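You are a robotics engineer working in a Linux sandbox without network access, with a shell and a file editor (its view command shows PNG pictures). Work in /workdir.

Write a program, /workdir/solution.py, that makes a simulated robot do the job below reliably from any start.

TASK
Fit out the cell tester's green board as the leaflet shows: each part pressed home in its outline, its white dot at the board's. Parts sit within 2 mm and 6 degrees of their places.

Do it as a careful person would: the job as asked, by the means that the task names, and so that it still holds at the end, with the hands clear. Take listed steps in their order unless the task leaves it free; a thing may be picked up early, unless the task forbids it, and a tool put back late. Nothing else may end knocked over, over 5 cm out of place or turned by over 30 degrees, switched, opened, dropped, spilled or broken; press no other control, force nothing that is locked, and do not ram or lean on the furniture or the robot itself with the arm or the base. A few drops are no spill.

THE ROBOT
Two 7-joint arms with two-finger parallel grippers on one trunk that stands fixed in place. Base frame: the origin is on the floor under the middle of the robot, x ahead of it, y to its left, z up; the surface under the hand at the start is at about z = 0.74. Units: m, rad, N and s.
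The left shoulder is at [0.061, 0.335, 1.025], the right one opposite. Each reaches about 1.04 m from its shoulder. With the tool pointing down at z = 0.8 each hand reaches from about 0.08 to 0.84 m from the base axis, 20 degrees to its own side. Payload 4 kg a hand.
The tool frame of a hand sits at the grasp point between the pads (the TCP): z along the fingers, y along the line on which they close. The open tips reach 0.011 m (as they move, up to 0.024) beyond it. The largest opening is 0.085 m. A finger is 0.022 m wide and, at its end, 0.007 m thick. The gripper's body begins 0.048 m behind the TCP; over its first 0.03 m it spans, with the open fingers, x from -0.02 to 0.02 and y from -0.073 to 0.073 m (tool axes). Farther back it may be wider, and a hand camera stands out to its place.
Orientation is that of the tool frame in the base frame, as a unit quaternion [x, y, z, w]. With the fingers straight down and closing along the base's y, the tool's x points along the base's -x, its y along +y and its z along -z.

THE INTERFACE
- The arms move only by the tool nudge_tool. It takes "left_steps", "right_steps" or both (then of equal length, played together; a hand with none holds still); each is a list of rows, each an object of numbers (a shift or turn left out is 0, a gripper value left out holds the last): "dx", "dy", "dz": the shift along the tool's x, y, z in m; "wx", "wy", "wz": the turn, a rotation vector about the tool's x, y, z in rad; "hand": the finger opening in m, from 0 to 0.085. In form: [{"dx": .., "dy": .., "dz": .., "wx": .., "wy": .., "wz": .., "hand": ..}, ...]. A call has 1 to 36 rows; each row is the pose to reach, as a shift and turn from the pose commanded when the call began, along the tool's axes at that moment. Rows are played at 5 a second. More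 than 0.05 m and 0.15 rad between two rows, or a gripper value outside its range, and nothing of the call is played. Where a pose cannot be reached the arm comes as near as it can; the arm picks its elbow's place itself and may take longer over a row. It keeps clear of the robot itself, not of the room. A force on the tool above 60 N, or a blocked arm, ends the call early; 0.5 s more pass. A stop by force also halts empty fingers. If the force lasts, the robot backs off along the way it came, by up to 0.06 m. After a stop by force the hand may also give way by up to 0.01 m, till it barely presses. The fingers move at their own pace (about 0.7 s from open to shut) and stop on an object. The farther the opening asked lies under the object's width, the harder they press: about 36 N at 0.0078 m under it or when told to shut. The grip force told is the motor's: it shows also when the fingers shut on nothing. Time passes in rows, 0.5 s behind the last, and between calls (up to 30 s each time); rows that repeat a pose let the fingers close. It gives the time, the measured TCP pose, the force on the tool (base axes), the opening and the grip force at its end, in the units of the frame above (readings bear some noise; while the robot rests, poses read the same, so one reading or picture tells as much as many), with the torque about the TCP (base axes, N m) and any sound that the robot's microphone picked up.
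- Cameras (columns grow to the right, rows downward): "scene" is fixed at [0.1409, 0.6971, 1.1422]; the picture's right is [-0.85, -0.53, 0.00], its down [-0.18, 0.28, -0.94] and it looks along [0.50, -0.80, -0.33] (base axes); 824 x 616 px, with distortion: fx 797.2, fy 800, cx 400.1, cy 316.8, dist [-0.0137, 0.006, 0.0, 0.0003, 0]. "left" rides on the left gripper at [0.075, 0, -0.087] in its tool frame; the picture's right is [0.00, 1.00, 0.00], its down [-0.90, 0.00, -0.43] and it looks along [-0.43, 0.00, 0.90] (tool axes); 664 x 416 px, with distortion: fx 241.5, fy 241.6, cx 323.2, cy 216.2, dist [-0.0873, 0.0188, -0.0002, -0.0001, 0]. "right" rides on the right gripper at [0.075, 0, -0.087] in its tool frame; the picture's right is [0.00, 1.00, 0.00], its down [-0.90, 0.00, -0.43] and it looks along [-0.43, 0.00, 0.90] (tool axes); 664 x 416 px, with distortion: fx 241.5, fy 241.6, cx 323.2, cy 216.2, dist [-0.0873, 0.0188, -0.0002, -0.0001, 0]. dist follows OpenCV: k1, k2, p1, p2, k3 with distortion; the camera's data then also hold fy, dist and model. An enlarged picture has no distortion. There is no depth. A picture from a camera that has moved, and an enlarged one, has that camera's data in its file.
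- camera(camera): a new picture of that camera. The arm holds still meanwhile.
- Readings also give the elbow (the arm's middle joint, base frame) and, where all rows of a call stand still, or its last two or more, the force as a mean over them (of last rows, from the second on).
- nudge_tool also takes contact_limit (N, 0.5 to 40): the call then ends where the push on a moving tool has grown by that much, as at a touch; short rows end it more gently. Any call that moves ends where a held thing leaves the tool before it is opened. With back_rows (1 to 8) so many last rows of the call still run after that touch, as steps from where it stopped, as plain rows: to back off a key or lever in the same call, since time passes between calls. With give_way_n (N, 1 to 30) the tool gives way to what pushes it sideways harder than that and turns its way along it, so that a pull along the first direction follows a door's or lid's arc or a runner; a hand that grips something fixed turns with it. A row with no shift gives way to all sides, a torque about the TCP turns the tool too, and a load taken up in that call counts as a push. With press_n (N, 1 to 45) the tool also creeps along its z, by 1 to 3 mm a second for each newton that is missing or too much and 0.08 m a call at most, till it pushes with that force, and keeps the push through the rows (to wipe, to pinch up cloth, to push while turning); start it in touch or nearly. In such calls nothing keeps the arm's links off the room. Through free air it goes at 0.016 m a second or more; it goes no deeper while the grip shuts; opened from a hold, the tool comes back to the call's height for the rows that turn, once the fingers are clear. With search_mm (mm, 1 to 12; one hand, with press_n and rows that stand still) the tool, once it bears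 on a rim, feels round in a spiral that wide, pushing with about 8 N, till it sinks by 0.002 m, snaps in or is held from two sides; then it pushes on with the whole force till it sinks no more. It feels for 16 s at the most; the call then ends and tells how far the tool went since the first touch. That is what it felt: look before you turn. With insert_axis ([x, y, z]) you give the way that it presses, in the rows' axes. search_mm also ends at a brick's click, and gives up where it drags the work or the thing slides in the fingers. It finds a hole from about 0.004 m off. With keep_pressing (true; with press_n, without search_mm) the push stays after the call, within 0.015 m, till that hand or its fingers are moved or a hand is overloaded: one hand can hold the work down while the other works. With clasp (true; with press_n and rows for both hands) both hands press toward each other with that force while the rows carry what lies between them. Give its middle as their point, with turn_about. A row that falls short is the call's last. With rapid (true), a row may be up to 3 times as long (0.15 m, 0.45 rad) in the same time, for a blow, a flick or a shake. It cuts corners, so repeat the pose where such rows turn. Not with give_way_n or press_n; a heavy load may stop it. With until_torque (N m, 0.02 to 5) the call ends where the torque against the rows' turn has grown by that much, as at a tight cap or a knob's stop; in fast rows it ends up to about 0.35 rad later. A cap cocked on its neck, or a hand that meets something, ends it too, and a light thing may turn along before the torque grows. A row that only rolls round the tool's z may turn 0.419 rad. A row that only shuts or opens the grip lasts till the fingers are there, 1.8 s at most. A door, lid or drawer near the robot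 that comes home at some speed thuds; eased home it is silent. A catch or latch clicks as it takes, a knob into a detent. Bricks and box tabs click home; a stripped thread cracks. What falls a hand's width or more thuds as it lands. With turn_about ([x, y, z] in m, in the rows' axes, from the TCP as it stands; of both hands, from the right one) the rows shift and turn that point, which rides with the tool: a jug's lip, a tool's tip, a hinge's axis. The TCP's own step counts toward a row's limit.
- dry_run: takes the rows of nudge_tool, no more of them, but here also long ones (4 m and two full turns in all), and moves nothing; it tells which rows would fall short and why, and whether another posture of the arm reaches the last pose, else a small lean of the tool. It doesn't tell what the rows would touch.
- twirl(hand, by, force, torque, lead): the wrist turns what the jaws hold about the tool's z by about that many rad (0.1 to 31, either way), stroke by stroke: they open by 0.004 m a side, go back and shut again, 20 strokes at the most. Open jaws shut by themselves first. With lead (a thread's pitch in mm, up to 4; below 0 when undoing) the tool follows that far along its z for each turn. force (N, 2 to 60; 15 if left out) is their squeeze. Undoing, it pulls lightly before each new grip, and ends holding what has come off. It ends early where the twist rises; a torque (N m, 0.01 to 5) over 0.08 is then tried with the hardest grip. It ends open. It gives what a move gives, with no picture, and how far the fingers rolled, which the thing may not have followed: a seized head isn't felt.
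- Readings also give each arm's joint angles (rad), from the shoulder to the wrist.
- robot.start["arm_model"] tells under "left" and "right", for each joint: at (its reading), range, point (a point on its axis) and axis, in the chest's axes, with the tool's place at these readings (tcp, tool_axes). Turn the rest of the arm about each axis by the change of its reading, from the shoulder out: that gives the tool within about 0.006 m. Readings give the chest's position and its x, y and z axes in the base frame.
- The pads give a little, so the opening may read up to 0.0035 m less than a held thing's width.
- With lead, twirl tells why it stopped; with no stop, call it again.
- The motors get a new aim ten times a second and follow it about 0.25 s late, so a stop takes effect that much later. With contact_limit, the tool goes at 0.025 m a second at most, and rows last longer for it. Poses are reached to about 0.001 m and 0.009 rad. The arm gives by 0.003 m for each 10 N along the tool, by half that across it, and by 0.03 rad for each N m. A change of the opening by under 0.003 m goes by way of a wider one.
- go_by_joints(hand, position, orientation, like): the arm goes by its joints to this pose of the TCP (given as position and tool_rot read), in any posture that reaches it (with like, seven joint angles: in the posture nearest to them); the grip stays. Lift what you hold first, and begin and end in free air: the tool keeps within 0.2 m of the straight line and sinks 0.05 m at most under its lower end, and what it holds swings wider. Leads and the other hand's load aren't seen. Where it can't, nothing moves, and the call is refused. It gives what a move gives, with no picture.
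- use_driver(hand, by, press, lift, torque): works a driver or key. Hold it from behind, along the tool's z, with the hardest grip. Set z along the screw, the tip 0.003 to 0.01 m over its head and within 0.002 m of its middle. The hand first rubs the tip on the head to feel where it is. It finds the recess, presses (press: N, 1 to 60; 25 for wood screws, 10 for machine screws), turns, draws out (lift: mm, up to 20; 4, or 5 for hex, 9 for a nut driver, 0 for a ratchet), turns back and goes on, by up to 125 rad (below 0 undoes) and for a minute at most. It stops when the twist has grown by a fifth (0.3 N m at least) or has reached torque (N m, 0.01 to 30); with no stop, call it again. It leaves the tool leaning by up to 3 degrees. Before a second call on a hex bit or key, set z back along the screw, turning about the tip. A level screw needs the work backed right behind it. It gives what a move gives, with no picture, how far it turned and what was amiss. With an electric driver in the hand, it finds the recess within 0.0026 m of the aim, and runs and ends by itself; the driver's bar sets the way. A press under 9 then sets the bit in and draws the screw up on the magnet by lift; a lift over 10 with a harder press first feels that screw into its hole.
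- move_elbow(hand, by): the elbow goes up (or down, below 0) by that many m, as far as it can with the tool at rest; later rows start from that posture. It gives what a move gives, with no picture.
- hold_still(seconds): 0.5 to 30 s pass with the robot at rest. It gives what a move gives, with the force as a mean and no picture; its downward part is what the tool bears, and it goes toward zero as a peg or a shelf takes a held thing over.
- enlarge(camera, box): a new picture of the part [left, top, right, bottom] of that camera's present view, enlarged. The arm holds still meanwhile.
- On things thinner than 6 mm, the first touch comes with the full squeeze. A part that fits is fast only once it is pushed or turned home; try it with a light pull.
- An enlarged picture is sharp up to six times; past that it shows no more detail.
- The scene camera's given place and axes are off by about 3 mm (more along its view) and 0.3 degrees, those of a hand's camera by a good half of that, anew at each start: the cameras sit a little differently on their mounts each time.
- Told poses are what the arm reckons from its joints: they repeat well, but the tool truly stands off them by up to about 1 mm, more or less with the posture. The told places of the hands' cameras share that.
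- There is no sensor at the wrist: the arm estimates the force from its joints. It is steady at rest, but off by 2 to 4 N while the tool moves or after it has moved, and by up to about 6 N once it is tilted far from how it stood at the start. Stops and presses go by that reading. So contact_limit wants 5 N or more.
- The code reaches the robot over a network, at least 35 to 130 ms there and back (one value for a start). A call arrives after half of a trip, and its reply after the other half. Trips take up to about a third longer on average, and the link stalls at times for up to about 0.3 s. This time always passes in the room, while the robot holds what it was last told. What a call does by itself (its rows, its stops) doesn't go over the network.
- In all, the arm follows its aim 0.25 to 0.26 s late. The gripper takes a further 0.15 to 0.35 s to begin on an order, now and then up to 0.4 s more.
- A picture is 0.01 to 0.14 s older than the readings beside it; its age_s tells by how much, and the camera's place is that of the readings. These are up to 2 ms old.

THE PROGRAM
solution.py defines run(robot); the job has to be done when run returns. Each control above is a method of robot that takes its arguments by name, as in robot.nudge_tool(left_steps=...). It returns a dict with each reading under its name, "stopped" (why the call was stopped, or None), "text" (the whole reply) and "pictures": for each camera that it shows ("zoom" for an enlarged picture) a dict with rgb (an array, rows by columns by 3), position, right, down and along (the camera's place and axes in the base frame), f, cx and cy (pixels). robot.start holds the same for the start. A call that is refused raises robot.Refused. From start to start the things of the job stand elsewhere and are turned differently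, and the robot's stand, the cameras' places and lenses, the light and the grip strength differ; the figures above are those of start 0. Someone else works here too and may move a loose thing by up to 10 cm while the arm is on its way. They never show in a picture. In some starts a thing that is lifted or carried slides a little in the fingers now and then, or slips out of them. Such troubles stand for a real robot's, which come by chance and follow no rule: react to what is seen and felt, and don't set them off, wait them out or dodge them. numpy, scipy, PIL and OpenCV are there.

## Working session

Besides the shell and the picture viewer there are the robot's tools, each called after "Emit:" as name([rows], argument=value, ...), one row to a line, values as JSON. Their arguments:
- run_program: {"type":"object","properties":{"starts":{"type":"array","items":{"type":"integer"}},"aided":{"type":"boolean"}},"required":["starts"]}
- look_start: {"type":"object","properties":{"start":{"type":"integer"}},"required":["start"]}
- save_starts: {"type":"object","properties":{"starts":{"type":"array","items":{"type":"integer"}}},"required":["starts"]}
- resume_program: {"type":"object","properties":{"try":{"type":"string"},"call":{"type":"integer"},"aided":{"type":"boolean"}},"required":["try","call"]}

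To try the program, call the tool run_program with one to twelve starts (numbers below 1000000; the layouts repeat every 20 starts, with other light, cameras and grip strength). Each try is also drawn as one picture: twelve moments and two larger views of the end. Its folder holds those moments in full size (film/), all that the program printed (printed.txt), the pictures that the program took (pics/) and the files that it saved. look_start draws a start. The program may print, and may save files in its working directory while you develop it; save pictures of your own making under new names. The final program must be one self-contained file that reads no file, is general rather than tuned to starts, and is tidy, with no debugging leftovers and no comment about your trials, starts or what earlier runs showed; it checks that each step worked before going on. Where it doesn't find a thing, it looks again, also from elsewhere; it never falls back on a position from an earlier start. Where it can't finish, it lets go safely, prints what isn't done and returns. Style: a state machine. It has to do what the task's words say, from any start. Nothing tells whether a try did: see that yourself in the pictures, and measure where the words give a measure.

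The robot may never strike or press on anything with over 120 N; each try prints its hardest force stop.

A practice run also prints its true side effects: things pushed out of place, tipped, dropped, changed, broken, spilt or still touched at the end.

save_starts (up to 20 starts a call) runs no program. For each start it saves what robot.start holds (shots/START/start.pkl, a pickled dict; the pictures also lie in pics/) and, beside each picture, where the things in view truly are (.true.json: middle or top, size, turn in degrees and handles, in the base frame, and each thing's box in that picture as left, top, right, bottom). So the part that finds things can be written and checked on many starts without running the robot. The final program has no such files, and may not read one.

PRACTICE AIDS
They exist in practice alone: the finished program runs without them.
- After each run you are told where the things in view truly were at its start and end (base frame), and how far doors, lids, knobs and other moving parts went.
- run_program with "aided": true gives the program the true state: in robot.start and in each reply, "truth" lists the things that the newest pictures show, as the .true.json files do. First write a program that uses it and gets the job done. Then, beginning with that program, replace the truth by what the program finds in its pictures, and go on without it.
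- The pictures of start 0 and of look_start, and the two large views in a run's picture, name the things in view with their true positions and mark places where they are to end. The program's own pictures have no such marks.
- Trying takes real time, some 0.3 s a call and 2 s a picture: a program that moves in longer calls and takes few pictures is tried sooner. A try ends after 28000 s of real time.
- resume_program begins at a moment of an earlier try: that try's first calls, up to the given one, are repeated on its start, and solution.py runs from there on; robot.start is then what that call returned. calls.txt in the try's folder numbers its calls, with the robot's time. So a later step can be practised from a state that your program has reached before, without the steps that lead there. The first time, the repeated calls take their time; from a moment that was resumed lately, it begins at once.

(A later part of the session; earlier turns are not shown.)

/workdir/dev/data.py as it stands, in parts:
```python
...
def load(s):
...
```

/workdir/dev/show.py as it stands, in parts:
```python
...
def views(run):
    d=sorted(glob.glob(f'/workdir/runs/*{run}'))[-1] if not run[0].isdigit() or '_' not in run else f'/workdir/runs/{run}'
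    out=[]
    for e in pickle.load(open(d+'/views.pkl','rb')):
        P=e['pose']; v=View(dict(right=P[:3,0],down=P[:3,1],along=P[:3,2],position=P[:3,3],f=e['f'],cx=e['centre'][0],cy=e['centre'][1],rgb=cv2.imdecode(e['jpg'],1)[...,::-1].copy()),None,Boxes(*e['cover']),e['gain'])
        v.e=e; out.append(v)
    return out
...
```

```bash
cd /workdir; awk '$1>415 && $1<520' runs/022_start15/log.txt | grep -v "settle\|now \|tray" | cut -c1-150 | head -42; grep -n "not gripped" -B4 runs/022_start15/log.txt | grep "sight\|nudge" | tail -8 | cut -c1-150; cd dev; python3 - <<'E'
import pickle
V=pickle.load(open('../runs/022_start15/views.pkl','rb'))
print([(n,int(e['t'])) for n,e in enumerate(V) if 415<e['t']<640 or 830<e['t']<930])
E
```

```text
 415.6 #312     v51 sight card ev 398 e 0.84 c 0.97 at [598.2 -32.6 770.4] tilt 117 2.1s
 415.6 #312 APPROACH card4
 415.6 #312     plan l Carry 17.6 r117@[-2 6 11] 0.6s
 424.9 #316     v52 sight card ev 296 e 0.71 c 0.93 at [598.6 -32.7 770.1] tilt 118 1.2s
 424.9 #316 PICK card4
 431.8 #321     nudge l {'contact_limit': 9.0} pos [598.1 -33.5 785.5] F [-0.8 1.9 -0.3] w 47.4  
 434.6 #324     nudge l {'contact_limit': 9.0} pos [598.4 -35.1 785.8] F [-1.4 1.2 -0.6] w 47.4  
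 437.6 #327     nudge l {'contact_limit': 9.0} pos [598.2 -33.9 785.8] F [-1.3 0.3 -0.6] w 47.4  
 440.5 #330     nudge l {'contact_limit': 9.0} pos [597.3 -34.4 785.4] F [-0.8 -0.6 -1.5] w 47.4  
 443.3 #332     nudge l {'contact_limit': 6.0} pos [597.9 -34.2 783.8] F [-2.6 -0.1 3.2] w 47.4  
 449.7 #337 !!! Trouble the card did not come up
 449.7 #337 RECOVER card4
 452.5 #340 SEARCH card4
 459.7 #348     v54 sight card ev 361 e 0.83 c 0.88 at [625.2 -42.2 763.1] tilt 93 1.1s
 459.7 #348 APPROACH card4
 459.7 #348     plan l Carry 14.0 r93@[2 3 8] 1.0s
 467.0 #352     v55 sight card ev 368 e 0.76 c 0.95 at [625.1 -42.0 763.8] tilt 90 1.1s
 467.0 #352     plan l Handover 18.4 x90@[0 2 24] > y0@[0 0 8] 1.1s
 474.5 #357     v56 sight card ev 386 e 0.78 c 0.96 at [624.8 -42.4 764.0] tilt 91 1.1s
 474.5 #357 PICK card4
 483.0 #363     nudge l {'contact_limit': 9.0} pos [614.7 -29.1 793.6] F [-0.8 1.4 2.5] w 35.5 TOUCH 
 486.0 #366 !!! Trouble the card was not gripped
 486.0 #366 RECOVER card4
 490.9 #371 APPROACH card4
 490.9 #371     plan r Handover 18.8 x90@[0 2 24] > y0@[0 0 6] 1.1s
 503.8 #378     v57 sight card ev 403 e 0.82 c 0.96 at [624.6 -41.3 764.0] tilt 91 1.2s
 503.8 #378 PICK card4
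 509.7 #381     nudge r {'contact_limit': 9.0} pos [615.2 -28.2 793.4] F [-1.1 1.1 3.2] w 35.2 TOUCH 
 512.7 #384 !!! Trouble the card was not gripped
 512.7 #384 RECOVER card4
 516.4 #388 APPROACH card4
 516.4 #388     plan r Handover 18.8 x90@[0 2 24] > y0@[0 0 6] 1.1s
185- 531.2 #396     nudge r {'contact_limit': 9.0} pos [614.8 -29.0 793.6] F [-0.7 0.4 4.1] w 35.2 TOUCH 
194- 557.5 #413     nudge l {'contact_limit': 9.0} pos [614.9 -29.6 793.4] F [-2.3 -0.2 2.4] w 35.5 TOUCH 
203- 584.1 #432     nudge r {'contact_limit': 9.0} pos [616.1 -29.8 792.0] F [2.1 3.4 0.5] w 32.6 TOUCH 
212- 609.6 #449     nudge l {'contact_limit': 9.0} pos [615.4 -29.2 793.3] F [-2.0 0.5 2.8] w 33.7 TOUCH 
304- 877.9 #640     nudge l {'contact_limit': 9.0} pos [626.2 -39.0 790.6] F [-0.6 -1.1 3.1] w 47.4 TOUCH 
322- 910.9 #669     nudge l {'contact_limit': 9.0} pos [614.3 -50.1 787.2] F [0.3 -2.2 11.3] w 30.7  
323- 912.7 #671     nudge l {'contact_limit': 9.0} pos [613.8 -50.0 787.0] F [-1.2 -2.2 13.9] w 31.4  
325- 914.5 #672     nudge l {'contact_limit': 6.0} pos [614.7 -50.5 786.9] F [-2.7 -2.4 18.8] w 31.4  
[(51, 415), (52, 424), (53, 456), (54, 459), (55, 467), (56, 474), (57, 503), (58, 525), (59, 551), (60, 576), (61, 604), (62, 629), (79, 833), (80, 837), (81, 847), (82, 867), (83, 872), (84, 889), (85, 894)]
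```

```bash
cd /workdir; awk '$1>1330 && $1<1470' runs/022_start17/log.txt | grep -v "settle\|now \|tray" | cut -c1-260 | head -50
```

```text
1336.0 #997     v134 sight fuse ev 230 e 0.89 c 1.00 at [487.6 -23.2 740.7] tilt 81 0.6s
1336.0 #997 APPROACH fuse13
1336.0 #997     plan r Handover 8.1 x90@[0 2 -7] > x0@[0 0 7] 1.1s
1342.6 #1002     v135 sight fuse ev 227 e 0.87 c 0.94 at [487.2 -22.9 742.6] tilt 84 0.6s
1342.6 #1002     plan r Handover 10.2 x75@[-0 -1 -7] > x15@[0 -5 9] 1.1s
1346.6 #1005     v136 sight fuse ev 237 e 0.86 c 0.97 at [487.5 -22.8 742.6] tilt 83 0.6s
1346.6 #1005 PICK fuse13
1352.0 #1009     nudge r {'contact_limit': 9.0} pos [486.6 -27.6 769.3] F [-2.1 -0.4 2.6] w 32.9  
1354.9 #1012     nudge r {'contact_limit': 9.0} pos [487.5 -28.3 769.3] F [-2.1 -0.6 1.1] w 32.9  
1358.8 #1015     nudge r {'contact_limit': 6.0} pos [487.2 -27.8 766.6] F [-0.3 -1.5 -0.1] w 32.9  
1362.9 #1018 INSPECT fuse13
1365.0 #1021     v137 hold d [-0.5 0.0 -0.2] [-0.5 0.0 0.8] e 0.84 c 0.86  
1365.0 #1021     plan r Handover 6.5 x75@[0 2 -7] > x15@[0 -5 9] 0.4s
1365.0 #1021 HAND_OVER fuse13
1371.1 #1026     v138 hold d [-0.0 -0.0 -0.1] [0.1 0.0 -0.1] e 0.87 c 0.89  
1385.9 #1036     nudge l {'contact_limit': 9.0} pos [535.3 15.6 835.4] F [1.9 1.0 -1.4] w 30.1  
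1391.0 #1040 INSPECT fuse13
1392.1 #1042     v140 hold d [0.6 -0.0 -0.3] [0.1 5.1 0.1] e 0.91 c 0.41  free
1392.1 #1042     plan l Seating 1.2 x20@[0 -6 9] 0.0s
1392.1 #1042 ALIGN fuse13
1396.5 #1046      46 left hand would fall short: row 16, 17, 18, 19, 20, 21, 22, 23 (row 16: joint 1 at its end (1 is at the shoulder); short by 0.004 m and 0.175 rad; another posture of the arm reaches the last pose)
1396.5 #1046     dry-run short left [594.0 -65.1 816.4] [0.59 0.72 0.36 2.15] [2.841, -0.965, 2.398, 1.74, -0.405, 0.492, -1.368]
1396.5 #1048      46 left hand would fall short: row 16, 17, 18, 19, 20, 21, 22, 23 (row 16: joint 1 at its end (1 is at the shoulder); short by 0.004 m and 0.122 rad; another posture of the arm reaches the last pose)
1396.5 #1048     dry-run short left [594.0 -65.1 816.4] [0.59 0.72 0.36 2.15] [2.841, -0.965, 2.398, 1.74, -0.405, 0.492, -1.368]
1396.5 #1050      46 left hand would fall short: row 15, 16, 17, 18, 19, 20, 21, 22, 23 (row 15: joint 1 at its end (1 is at the shoulder); short by 0.006 m and 0.192 rad; another posture of the arm reaches the last pose)
1396.5 #1050     dry-run short left [594.0 -65.1 816.4] [0.59 0.72 0.36 2.15] [2.841, -0.965, 2.398, 1.74, -0.405, 0.492, -1.368]
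1396.5 #1052      46 left hand would fall short: row 16, 17, 18, 19, 20, 21, 22, 23 (row 16: joint 1 at its end (1 is at the shoulder); short by 0.006 m and 0.122 rad; another posture of the arm reaches the last pose)
1396.5 #1052     dry-run short left [594.0 -65.1 816.4] [0.59 0.72 0.36 2.15] [2.841, -0.965, 2.398, 1.74, -0.405, 0.492, -1.368]
1396.5 #1054      46 left hand would fall short: row 16, 17, 18, 19, 20, 21, 22, 23 (row 16: joint 1 at its end (1 is at the shoulder); short by 0.014 m and 0.175 rad; another posture of the arm reaches the last pose)
1396.5 #1054     dry-run short left [594.0 -65.1 816.4] [0.59 0.72 0.36 2.15] [2.841, -0.965, 2.398, 1.74, -0.405, 0.492, -1.368]
1401.7 #1056 !!! Refused it found no way there; nothing moved
1401.7 #1056 RECOVER fuse13
1405.4 #1060 INSPECT fuse13
1406.5 #1062     v141 hold d [0.1 -0.0 0.0] [0.0 -0.1 0.3] e 0.76 c 0.93  
1406.5 #1062     plan l Seating 1.2 x20@[0 -6 9] 0.0s
1406.5 #1062 ALIGN fuse13
1406.5 #1064      40 left hand would fall short: row 17, 18, 19, 20 (row 17: joint 1 at its end (1 is at the shoulder); short by 0.037 m and 0.262 rad; another posture of the arm reaches the last pose)
1406.5 #1064     dry-run short left [594.1 -65.1 816.5] [0.59 0.72 0.36 2.15] [1.953, -0.208, 2.581, 1.93, 0.124, 1.044, -0.791]
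1406.5 #1066      40 left hand would fall short: row 17, 18, 19, 20 (row 17: joint 1 at its end (1 is at the shoulder); short by 0.04 m and 0.262 rad; another posture of the arm reaches the last pose)
1406.5 #1066     dry-run short left [594.1 -65.1 816.5] [0.59 0.72 0.36 2.15] [1.953, -0.208, 2.581, 1.93, 0.124, 1.044, -0.791]
1406.5 #1068      40 left hand would fall short: row 17, 18, 19, 20 (row 17: joint 1 at its end (1 is at the shoulder); short by 0.037 m and 0.262 rad; another posture of the arm reaches the last pose)
1406.5 #1068     dry-run short left [594.1 -65.1 816.5] [0.59 0.72 0.36 2.15] [1.953, -0.208, 2.581, 1.93, 0.124, 1.044, -0.791]
1415.5 #1071     nudge l {} pos [507.4 36.9 872.1] F [0.4 0.5 -0.3] w 18.9  left hand out of reach, approached as far as the arm can: row 8 (row 8: joint 1 at its end (1 is at the shoulder); short by 0.024 m and 0.14 rad)
1417.7 #1073 !!! Trouble the left arm was held up on its way
1417.7 #1073 RECOVER fuse13
1420.3 #1076 PUT_ASIDE fuse13
1420.3 #1076 SET_DOWN fuse13
1421.0 #1077     nudge l {} pos [508.2 36.5 870.2] F [0.3 1.4 -0.1] w 18.9  left hand out of reach, approached as far as the arm can: row 1 (row 1: joint 1 at its end (1 is at the shoulder); short by 0.04 m and 0.0 rad)
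1422.1 #1078 !!! Trouble the left arm was held up on its way
1422.1 #1078 RECOVER fuse13
```

```bash
cd /workdir; wc -l src/* dev/harness.py; cat dev/build.sh; cat src/00_head* src/50_arm*
```

```text
    12 src/00_head.py
   150 src/10_geometry.py
   147 src/20_shape.py
   159 src/30_kit.py
   181 src/40_view.py
   229 src/45_search.py
   155 src/47_spot.py
   288 src/50_arm.py
   146 src/60_world.py
   384 src/70_plan.py
   136 src/75_pilot.py
   263 src/80_scout.py
   411 src/90_job.py
   146 dev/harness.py
  2807 total
#!/bin/bash
# build.sh [final | python statements appended after the harness]
cd /workdir
if [ "$1" = final ]; then cat src/*.py > solution.py; else { cat src/*.py dev/harness.py; echo "$1"; } > solution.py; fi
python3 -c "import ast;ast.parse(open('/workdir/solution.py').read())" && wc -l solution.py
"""Fits out the cell tester's green board."""

import collections
import functools
import itertools
import math

import cv2
import numpy as np
from scipy import sparse
from scipy.spatial.transform import Rotation

# ---------------------------------------------------------------- the arms

DOWN = np.diag([-1.0, 1.0, -1.0])
WIDE = 0.085
PAD_HALF_WIDTH = 11 * MM


def tip_reach(opening):
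    """How far the finger tips stand beyond the TCP at this opening."""
    return math.sqrt(0.0575 ** 2 - (opening / 2 - 0.0057) ** 2) - 0.033


@functools.lru_cache(maxsize=512)
def hand_boxes(opening, spare=0.0):
    """The boxes that fill a hand as it opens by so much more, in its tool frame; the first four are the fingers."""
    inner, outer, tip = opening / 2 / MM, (opening + spare) / 2 / MM, tip_reach(opening) / MM
    parts = [((-11, inner, tip - 37.5), (11, outer + 6.9, tip)),
             ((-7, inner + 6.9, tip - 45), (7, outer + 13.8, tip - 6.5)),
             ((-14, inner, tip - 62), (14, outer + 24, tip - 38)),
             ((-20, inner - 2, -60), (20, min(outer + 45, 75), tip - 47))]
    sides = [np.array(part) * (1, side, 1) for part in parts for side in (-1, 1)]
    return Boxes.between(*sides, ((-20, -75, -100), (20, 75, -48)), ((-40, -45, -140), (40, 45, -62)),
                         ((-62, -22, -125), (-30, 22, -70)), ((-48, -48, -200), (90, 48, -135)),
                         ((-48, -48, -360), (48, 48, -200)), ((55, -24, -120), (102, 24, -78)))


def pad_shape(opening):
    """The edges of the two pads that a hand's own camera sees."""
    w, tip = opening / 2 / MM, tip_reach(opening) / MM
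    shape = Shape()
    for side in (-1, 1):
        inward = -side * EY
        for x, y, a, b in ((11, w, EX, inward), (11, w + 1.55, EX, EX), (11, w + 6.6, EX, -inward), (-11, w, -EX, inward)):
            shape.add_edge(shape.along((x, side * y, tip - 36), (x, side * y, tip - 6)), EZ, a, b)
        shape.add_edge(shape.along((6, side * (w + 0.5), tip - 5), (6, side * (w + 6.2), tip - 5)), EY, EX, EZ, 5)
        shape.add_edge(shape.along((11, side * (w + 2), tip - 37.5), (11, side * (w + 6.2), tip - 37.5)), EY, EX, -EZ)
        shape.add_edge(shape.along((-6, side * w, tip), (5, side * w, tip)), EX, EZ, inward)
    return shape


def tool_axes(yaw, lean=(0, 0, 0)):
    return turn(lean) @ turn(yaw * EZ) @ DOWN


def leans(angle):
    return [turn(bearing * DEG * EZ) @ EX * angle * DEG for bearing in range(0, 360, 45)]


SLIGHT_LEANS = [np.zeros(3), *leans(20)]


def lean_and_yaw(axes):
    lean = swing(-EZ, axes[:, 2])
    upright = turn(-lean) @ axes @ DOWN
    return lean, math.atan2(upright[1, 0], upright[0, 0])


def wrapped(angle):
    return (angle + math.pi) % (2 * math.pi) - math.pi


def straight(start, end, step=0.048, angle=0.14):
    """Poses along the straight way between two poses, without the first."""
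    shift, spin = end[:3, 3] - start[:3, 3], turn_vector(end[:3, :3] @ start[:3, :3].T)
    count = max(1, math.ceil(max(np.linalg.norm(shift) / step, np.linalg.norm(spin) / angle)))
    return [frame(turn(spin * k / count) @ start[:3, :3], start[:3, 3] + shift * k / count) for k in range(1, count + 1)]


def back(pose, distance):
    """A pose drawn back along the tool's axis."""
    return pose @ frame(None, -distance * EZ)


class Trouble(Exception):
    """A step did not work out."""


class Arm:
    """One arm with its hand and camera. Poses are those of the TCP as the arm tells them.

    load is the part in the hand, if any. Its pose in the tool frame was reckoned as taken when the
    fingers closed, and has last been seen as held.
    """

    def __init__(self, link, name):
        self.link, self.name = link, name
        self.side = 1 if name == "left" else -1
        self.aim = self.pose
        self.lens = link.robot.start["pictures"][name]
        self.camera = inverse(self.pose) @ View(self.lens).pose
        self.calibrated = self.resting = False
        self.gain = 1.0
        self.load = self.held = self.taken = None
        model = link.robot.start["arm_model"][name]
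        joints = np.array(model["point"])
        chest = frame(np.transpose(link.readings["chest axes"]), link.readings["chest position"])
        self.shoulder = apply(chest, [*joints[0, :2], joints[1, 2]])
        self.upper, self.lower = (np.linalg.norm(joints[k + 2] - joints[k]) for k in (1, 3))
        self.wrist = np.linalg.norm(model["tcp"] - joints[5])

    def reading(self, key):
        return self.link.readings[f"{self.name}_{key}"]

    @property
    def pose(self):
        return frame(Rotation.from_quat(self.reading("tool_rot")).as_matrix(), self.reading("position"))

    @property
    def width(self):
        return self.reading("gripper_width")

    @property
    def force(self):
        return np.array(self.reading("wrist_force"))

    @property
    def shape(self):
        return hand_boxes(round(max(self.width, 0.0), 4))

    @property
    def body(self):
        """The boxes of the hand and of what it holds."""
        return self.shape + self.load.kind.boxes.at(self.held) if self.load else self.shape

    @property
    def eye(self):
        return apply(self.pose, self.camera[:3, 3])

    @property
    def downward(self):
        """Straight down, in the tool's axes."""
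        return list(-self.aim[2, :3])

    def posture(self, poses):
        """With the elbow up: the arm's stretch, the wrist's bend and roll, and the last joint's angle."""
        def dot(a, b):
            return (a * b).sum(-1, keepdims=True)

        x, y, z, place = np.moveaxis(np.asarray(poses)[..., :3, :], -1, 0)
        line = place - self.wrist * z - self.shoulder
        stretch = np.sqrt(dot(line, line))
        line = line / stretch
        up = unit(EZ - line[..., 2:] * line)
        cosine = np.clip((self.lower ** 2 + stretch ** 2 - self.upper ** 2) / (2 * self.lower * stretch), -1, 1)
        sine = np.sqrt(1 - cosine ** 2)
        forearm, below = cosine * line - sine * up, -sine * line - cosine * up
        angles = (np.arccos(np.clip(dot(forearm, z), -1, 1)), np.arctan2(dot(np.cross(below, z), forearm), dot(below, z)),
                  self.side * np.arctan2(-dot(forearm, y), dot(forearm, x)))
        return [value[..., 0] for value in (stretch, *angles)]

    def strain(self, poses):
        """How awkward poses are: 0 for an easy one, infinite for one out of reach."""
        stretch, bend, roll, last = self.posture(poses)
        spare = self.upper + self.lower - stretch
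        excesses = (0.04 - spare) / 0.03, (bend - 1.75) / 0.2, (0.55 - bend) / 0.25, abs(roll) - 1.4, (abs(last) - 2.5) / 0.4
        possible = (spare > 0.008) & (stretch > 0.27) & (bend > 0.2) & (bend < 1.97) & (abs(roll) < 2.3)
        return np.where(possible, (np.maximum(excesses, 0) ** 2).sum(0), np.inf)

    def within_reach(self, pose, spare=0.02):
        """A pose, pulled level toward the shoulder as far as the arm's length demands."""
        line = back(pose, self.wrist)[:3, 3] - self.shoulder
        radius = math.sqrt(max((self.upper + self.lower - spare) ** 2 - line[2] ** 2, 0.01))
        return shifted(pose, -max(math.hypot(*line[:2]) - radius, 0) * unit(line * (1, 1, 0)))

    def rows(self, poses, opening=None):
        rows, before = [], np.zeros(3)
        for step in inverse(self.aim) @ np.array(poses):
            spin = turn_vector(step[:3, :3])
            before = min((spin + 2 * math.pi * k * unit(spin) for k in (0, -1, 1)), key=lambda way: np.linalg.norm(way - before))
            row = dict(zip(("dx", "dy", "dz", "wx", "wy", "wz"), map(float, (*step[:3, 3], *before))))
            rows.append(row if opening is None else dict(row, hand=float(np.clip(opening, 0, WIDE))))
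        return rows

    def would_reach(self, poses):
        """Asks the robot whether the arm can follow these poses."""
        stride = math.ceil(len(poses) / 34)
        try:
            reply = self.link.robot.dry_run(**{f"{self.name}_steps": self.rows(poses[::-1][::stride][::-1])})
        except self.link.robot.Refused:
            return False
        return "would fall short" not in reply["text"]

    def play(self, poses, opening=None, **options):
        """Follows poses that lie one row apart. Tells whether the last one was reached unhindered."""
        while poses:
            count = len(list(itertools.takewhile(lambda pose: gap(self.aim, pose)[1] < 2.9, poses[:36])))
            batch, poses = poses[:count], poses[count:]
            reply = self.link.call("nudge_tool", **{f"{self.name}_steps": self.rows(batch, opening)}, **options)
            self.resting, self.aim = False, batch[-1]
            if reply["stopped"] or "out of reach" in reply["text"] or "press_n" in options:
                self.rest()
                self.aim = self.pose
                off, askew = gap(self.aim, batch[-1])
                if reply["stopped"] or off > 0.006 or askew > 0.05:
                    return False
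        return True

    def rest(self):
        """Waits till the arm stands still."""
        for _ in range(0 if self.resting else 8):
            before = self.pose
            self.link.call("hold_still", seconds=0.5)
            if gap(before, self.pose)[0] < 0.3 * MM:
                break
        self.resting = True

    def go(self, pose, opening=None, step=0.048, **options):
        return self.play(straight(self.aim, pose, step), opening, **options)

    def settle(self, pose, tolerance, **options):
        """Goes to a pose nearby, and takes up what the joints lag behind, to a tolerance that may differ along
        x, y and z. Tells whether nothing hindered it."""
        for slack in (1, 1, 1, 1.2, 1.4, 1.7, 2):
            self.rest()
            self.aim = self.pose
            off = np.linalg.norm((self.aim - pose)[:3, 3] / tolerance)
            if max(off, gap(self.aim, pose)[1] / (20 * np.min(tolerance))) < slack:
                break
            if not self.go(pose, step=0.01, **options):
                return False
        return True

    def lift(self, height, step=0.02, **options):
        return self.go(shifted(self.aim, height * EZ), step=step, **options)

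    def grip(self, opening):
        self.play([self.aim] * 2, opening)

    def pixel(self, points):
        """Where points appear in this hand's plain picture."""
        local = apply(inverse(self.pose @ self.camera), points)
        flat = local[..., :2] / np.maximum(local[..., 2:], 1e-3)
        r2 = np.minimum((flat ** 2).sum(-1, keepdims=True), 4)
        k1, k2 = self.lens.get("dist", (0, 0))[:2]
        return flat * (1 + k1 * r2 + k2 * r2 ** 2) * self.lens["f"] + (self.lens["cx"], self.lens["cy"])

    def look(self, point, radius):
        """An enlarged picture that shows about this much round a point."""
        self.rest()
        size = np.array(self.lens["rgb"].shape[1::-1])
        distance = np.linalg.norm(point - self.eye)
        half = np.clip(self.lens["f"] * radius / distance / size[1], 1 / 12, 1 / 2) * size
        centre = np.clip(self.pixel(point), half, size - half)
        box = [int(round(value)) for value in (*(centre - half), *(centre + half))]
        picture = self.link.call("enlarge", camera=self.name, box=box)["pictures"]["zoom"]
        other = self.link.other(self)
        cover = self.shape[:6].at(self.pose) + other.shape.at(other.pose)
        return View(picture, self.pose @ self.camera, cover.grown(0.2 * MM), self.gain)

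    def calibrate(self):
        """Finds out how the camera really sits, from where it sees the hand's own pads."""
        view = self.look(apply(self.pose, (0.011, 0, 0.003)), 0.03)
        view.cover = Boxes()
        pads, hold = pad_shape(self.width), stiffness(0.003, 0.004, self.pose[:3, :3])
        starts = [self.pose @ frame(None, np.array(step) * MM) for step in itertools.product((-2, 2), (-2.5, 0, 2.5), (-3, 0, 3))]
        fits = [fit(pads, start, [view], (2, 1.4, 1, 0.6, 0.4), hold, self.pose) for start in starts]
        seen = max(fits, key=lambda pose: edge_share(pads, pose, [view]))
        self.calibrated = edge_share(pads, seen, [view]) > 0.7
        if self.calibrated:
            self.camera = inverse(seen) @ view.pose


class Link:
    """The robot, with its newest readings."""

    def __init__(self, robot):
        self.robot = robot
        self.readings = dict(robot.start)
        self.snaps = 0
        self.arms = [Arm(self, "left"), Arm(self, "right")]

    def call(self, control, **arguments):
        reply = getattr(self.robot, control)(**arguments)
        self.readings.update(reply)
        self.snaps += "snap" in reply["text"].partition("heard")[2]
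        return reply

    def other(self, arm):
        return self.arms[arm is self.arms[0]]


def plain_view(picture):
    """A camera's plain picture, freed of its distortion."""
    f, cx, cy = picture["f"], picture["cx"], picture["cy"]
    lens, ideal = (np.array([[f, 0, cx], [0, fy, cy], [0, 0, 1.0]]) for fy in (picture.get("fy", f), f))
    return View(dict(picture, rgb=cv2.undistort(picture["rgb"], lens, np.array(picture.get("dist", [0.0] * 5)), None, ideal)))
```

```bash
cd /workdir; cat src/75_pilot*
```

```text
# ---------------------------------------------------------------- moving through free air

TRAVEL_HEIGHT = 0.08


def sweep(start, end, turns):
    """Poses from one pose to another, along which place, lean and yaw change evenly."""
    (lean, yaw), (end_lean, end_yaw) = lean_and_yaw(start[:3, :3]), lean_and_yaw(end[:3, :3])
    spin, tilt, shift = wrapped(end_yaw - yaw) + 2 * math.pi * turns, end_lean - lean, end[:3, 3] - start[:3, 3]
    count = max(3, math.ceil(max(np.linalg.norm(shift) / 0.04, (abs(spin) + np.linalg.norm(tilt)) / 0.135)))
    return np.array([frame(tool_axes(yaw + spin * t, lean + tilt * t), start[:3, 3] + shift * t)
                     for t in np.linspace(0, 1, count + 1)])


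def through(poses):
    """The rows that lead through some poses, from the first."""
    return [row for start, end in zip(poses, poses[1:]) for row in straight(start, end)]


class Pilot:
    """Takes the arms from pose to pose, over the low things and round the tall ones."""

    DETOURS = np.array([(0, 0, 0), (-0.04, 0, 0.04), (-0.09, 0, 0.06), (-0.16, 0, 0.1), (0.07, 0, 0.05)])

    def __init__(self, link, world):
        self.link, self.world = link, world

    def tall_things(self, arm):
        other = self.link.other(arm)
        return self.world.leaflet + other.body.at(other.pose)

    def ways(self, arm, goal):
        """Ways to a pose at the height for travel, the best first."""
        body, tall, found = arm.body, self.tall_things(arm), []
        wanted = min(body.room([arm.aim, goal], tall, 0.03).min(), 0.03)
        for turns, detour in itertools.product((0, -1, 1), self.DETOURS):
            way = sweep(arm.aim, goal, turns)
            way[:, :3, 3] += np.sin(np.linspace(0, math.pi, len(way)))[:, None] * detour
            way[:, 2, 3] += np.maximum(self.world.level + TRAVEL_HEIGHT - body.lowest(way), 0)
            way = np.array([arm.within_reach(pose, 0.008) for pose in way])
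            last = np.unwrap(arm.posture(way)[3])
            last += 2 * math.pi * round((arm.reading("joint angles")[6] - last[0]) / (2 * math.pi))
            if abs(last[-1]) > 3.6:
                continue
            room = body.room(way, tall, 0.03).min()
            if room > min(wanted - 0.003, 0.008):
                cost = 0.02 * len(way) + 5 * np.linalg.norm(detour) + 100 * max(wanted - room, 0)
                cost += 30 * bool(arm.load) * max(self.world.board[0, 3] - 0.16 - way[:, 0, 3].min(), 0)
                found.append((cost + np.minimum(arm.strain(way), 10).mean() + 4 * max(abs(last[-1]) - 2.6, 0), way))
        return [way for _, way in sorted(found, key=lambda entry: entry[0])]

    def fly(self, arm, goal, opening=None):
        """Goes to a pose by the best way that the arm can follow; tells whether there was one."""
        rows = straight(arm.aim, goal)
        if len(rows) > 2 or arm.body.room(rows, self.world.obstacles() + self.tall_things(arm)).min() < 0.004:
            ways = (through([arm.aim, way[0], *way, way[-1], goal]) for way in self.ways(arm, goal)[:5])
            rows = next((rows for rows in ways if arm.would_reach(rows)), None)
            if rows is None:
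                return False
        if not arm.play(rows, opening):
            raise Trouble(f"the {arm.name} arm was held up on its way")
        return True

    def parking(self, arm, yaw):
        return frame(tool_axes(yaw), (0.34, arm.side * 0.54, self.world.level + 0.23))

    def park(self, arm):
        """Takes an arm to its own side, out of the other's way; tells whether it got there."""
        if np.linalg.norm(arm.pose[:3, 3] - self.parking(arm, 0)[:3, 3]) < 0.03:
            return True
        yaw = np.clip(arm.side * lean_and_yaw(arm.aim[:3, :3])[1] % (2 * math.pi), 1.5, 4.5)
        yaws = yaw if abs(arm.posture(arm.aim)[3]) < 2 else math.pi, 1.5, 4.5
        return any(self.fly(arm, self.parking(arm, arm.side * yaw)) for yaw in yaws)

    def unwind(self, arm):
        """Brings an arm back to an easy posture, by its joints."""
        if not self.park(arm):
            return
        pose = frame(tool_axes(math.pi), arm.pose[:3, 3])
        like = [*self.link.robot.start[f"{arm.name}_joint angles"][:6], 0.0]
        self.link.call("go_by_joints", hand=arm.name, position=list(pose[:3, 3]),
                       orientation=list(Rotation.from_matrix(pose[:3, :3]).as_quat()), like=like)
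        arm.aim, arm.resting = arm.pose, False

    def travel(self, arm, goal, opening=None, alone=True):
        """Goes to a pose; unless the two hands are to meet, the other arm makes room first."""
        other = self.link.other(arm)
        if alone and min(arm.side * (pose[1, 3] - other.pose[1, 3]) for pose in (arm.aim, goal)) < 0.4:
            self.park(other)
        if not self.fly(arm, goal, opening):
            self.unwind(arm)
            if not self.fly(arm, goal, opening):
                raise Trouble(f"the {arm.name} arm finds no way")
        arm.settle(goal, 0.002)

    def showing(self, arm):
        """A pose in which an arm turns the underside of what it holds toward the other arm."""
        world, tools, costs = self.world, [], []
        for bearing, rise, spin in itertools.product((-25, 0, 25), (-30, -15, 0, 15), range(0, 360, 30)):
            axes = axes_along(turn(bearing * DEG * EZ) @ turn(arm.side * rise * DEG * EX) @ (arm.side * EY)) @ turn(spin * DEG * EZ)
            for ahead, height in itertools.product((0.11, 0.15), (0.11, 0.15)):
                tools.append(frame(axes, (world.board[0, 3] - ahead, arm.side * 0.03, world.level + height)) @ inverse(arm.held))
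                costs.append(0.07 * rise + 8 * (height + ahead))
        tools = np.array(tools)
        costs = costs + arm.strain(tools) + (np.arccos(np.clip(-tools[:, 2, 2], -1, 1)) / 1.3) ** 2 + abs(tools[:, 2, 1])
        costs[arm.body.room(tools, world.obstacles(), 0.02) < 0.015] = np.inf
        if not np.isfinite(costs).any():
            raise Trouble("there is no way to show the part")
        return tools[costs.argmin()]

    def vantage(self, point, distance, wish, beside=None):
        """An arm and a pose from which its camera sees a point; wish prices the lines of sight.

        An arm that is given as beside stays where it is.
        """
        found, obstacles = [], self.world.obstacles()
        hand = beside.shape.at(beside.pose) if beside else Boxes()
        others, tall = obstacles[obstacles.distances(point)[0] > 0.008] + hand, self.world.leaflet + hand
        tilts = SLIGHT_LEANS + leans(40) + (leans(55) if beside else [])
        for arm in [self.link.other(beside)] if beside else self.link.arms:
            axes = np.array([arm.aim[:3, :3], *(tool_axes(yaw * DEG, lean) for yaw in range(0, 360, 30) for lean in tilts)])
            for sight in (turn(-angle * DEG * EY) @ EZ for angle in (4, 22)):
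                poses = np.array([frame(a, point - a @ (arm.camera[:3, 3] + distance * sight)) for a in axes])
                turning = angles_between(axes, arm.aim[:3, :3])
                cost = wish(axes @ sight) + arm.strain(poses) + 0.25 * turning + 0.5 * (1 + axes[:, 2, 2])
                cost += np.linalg.norm(poses[:, :3, 3] - arm.aim[:3, 3], axis=1) + 8 * np.maximum(-0.05 - arm.side * poses[:, 1, 3], 0)
                cost[arm.body.room(poses, tall, 0.03) < 0.02] = np.inf
                for k in np.argsort(cost)[:40]:
                    hidden = others.hide(point[None], apply(poses[k], arm.camera[:3, 3]))[0]
                    found.append((cost[k] + 20 * hidden, arm, poses[k]))
        for cost, arm, pose in sorted(found, key=lambda entry: entry[0]):
            if np.isfinite(cost) and arm.body.room(pose, obstacles, 0.02)[0] > 0.015:
                return arm, pose
        raise Trouble("there is no place to look from")
```

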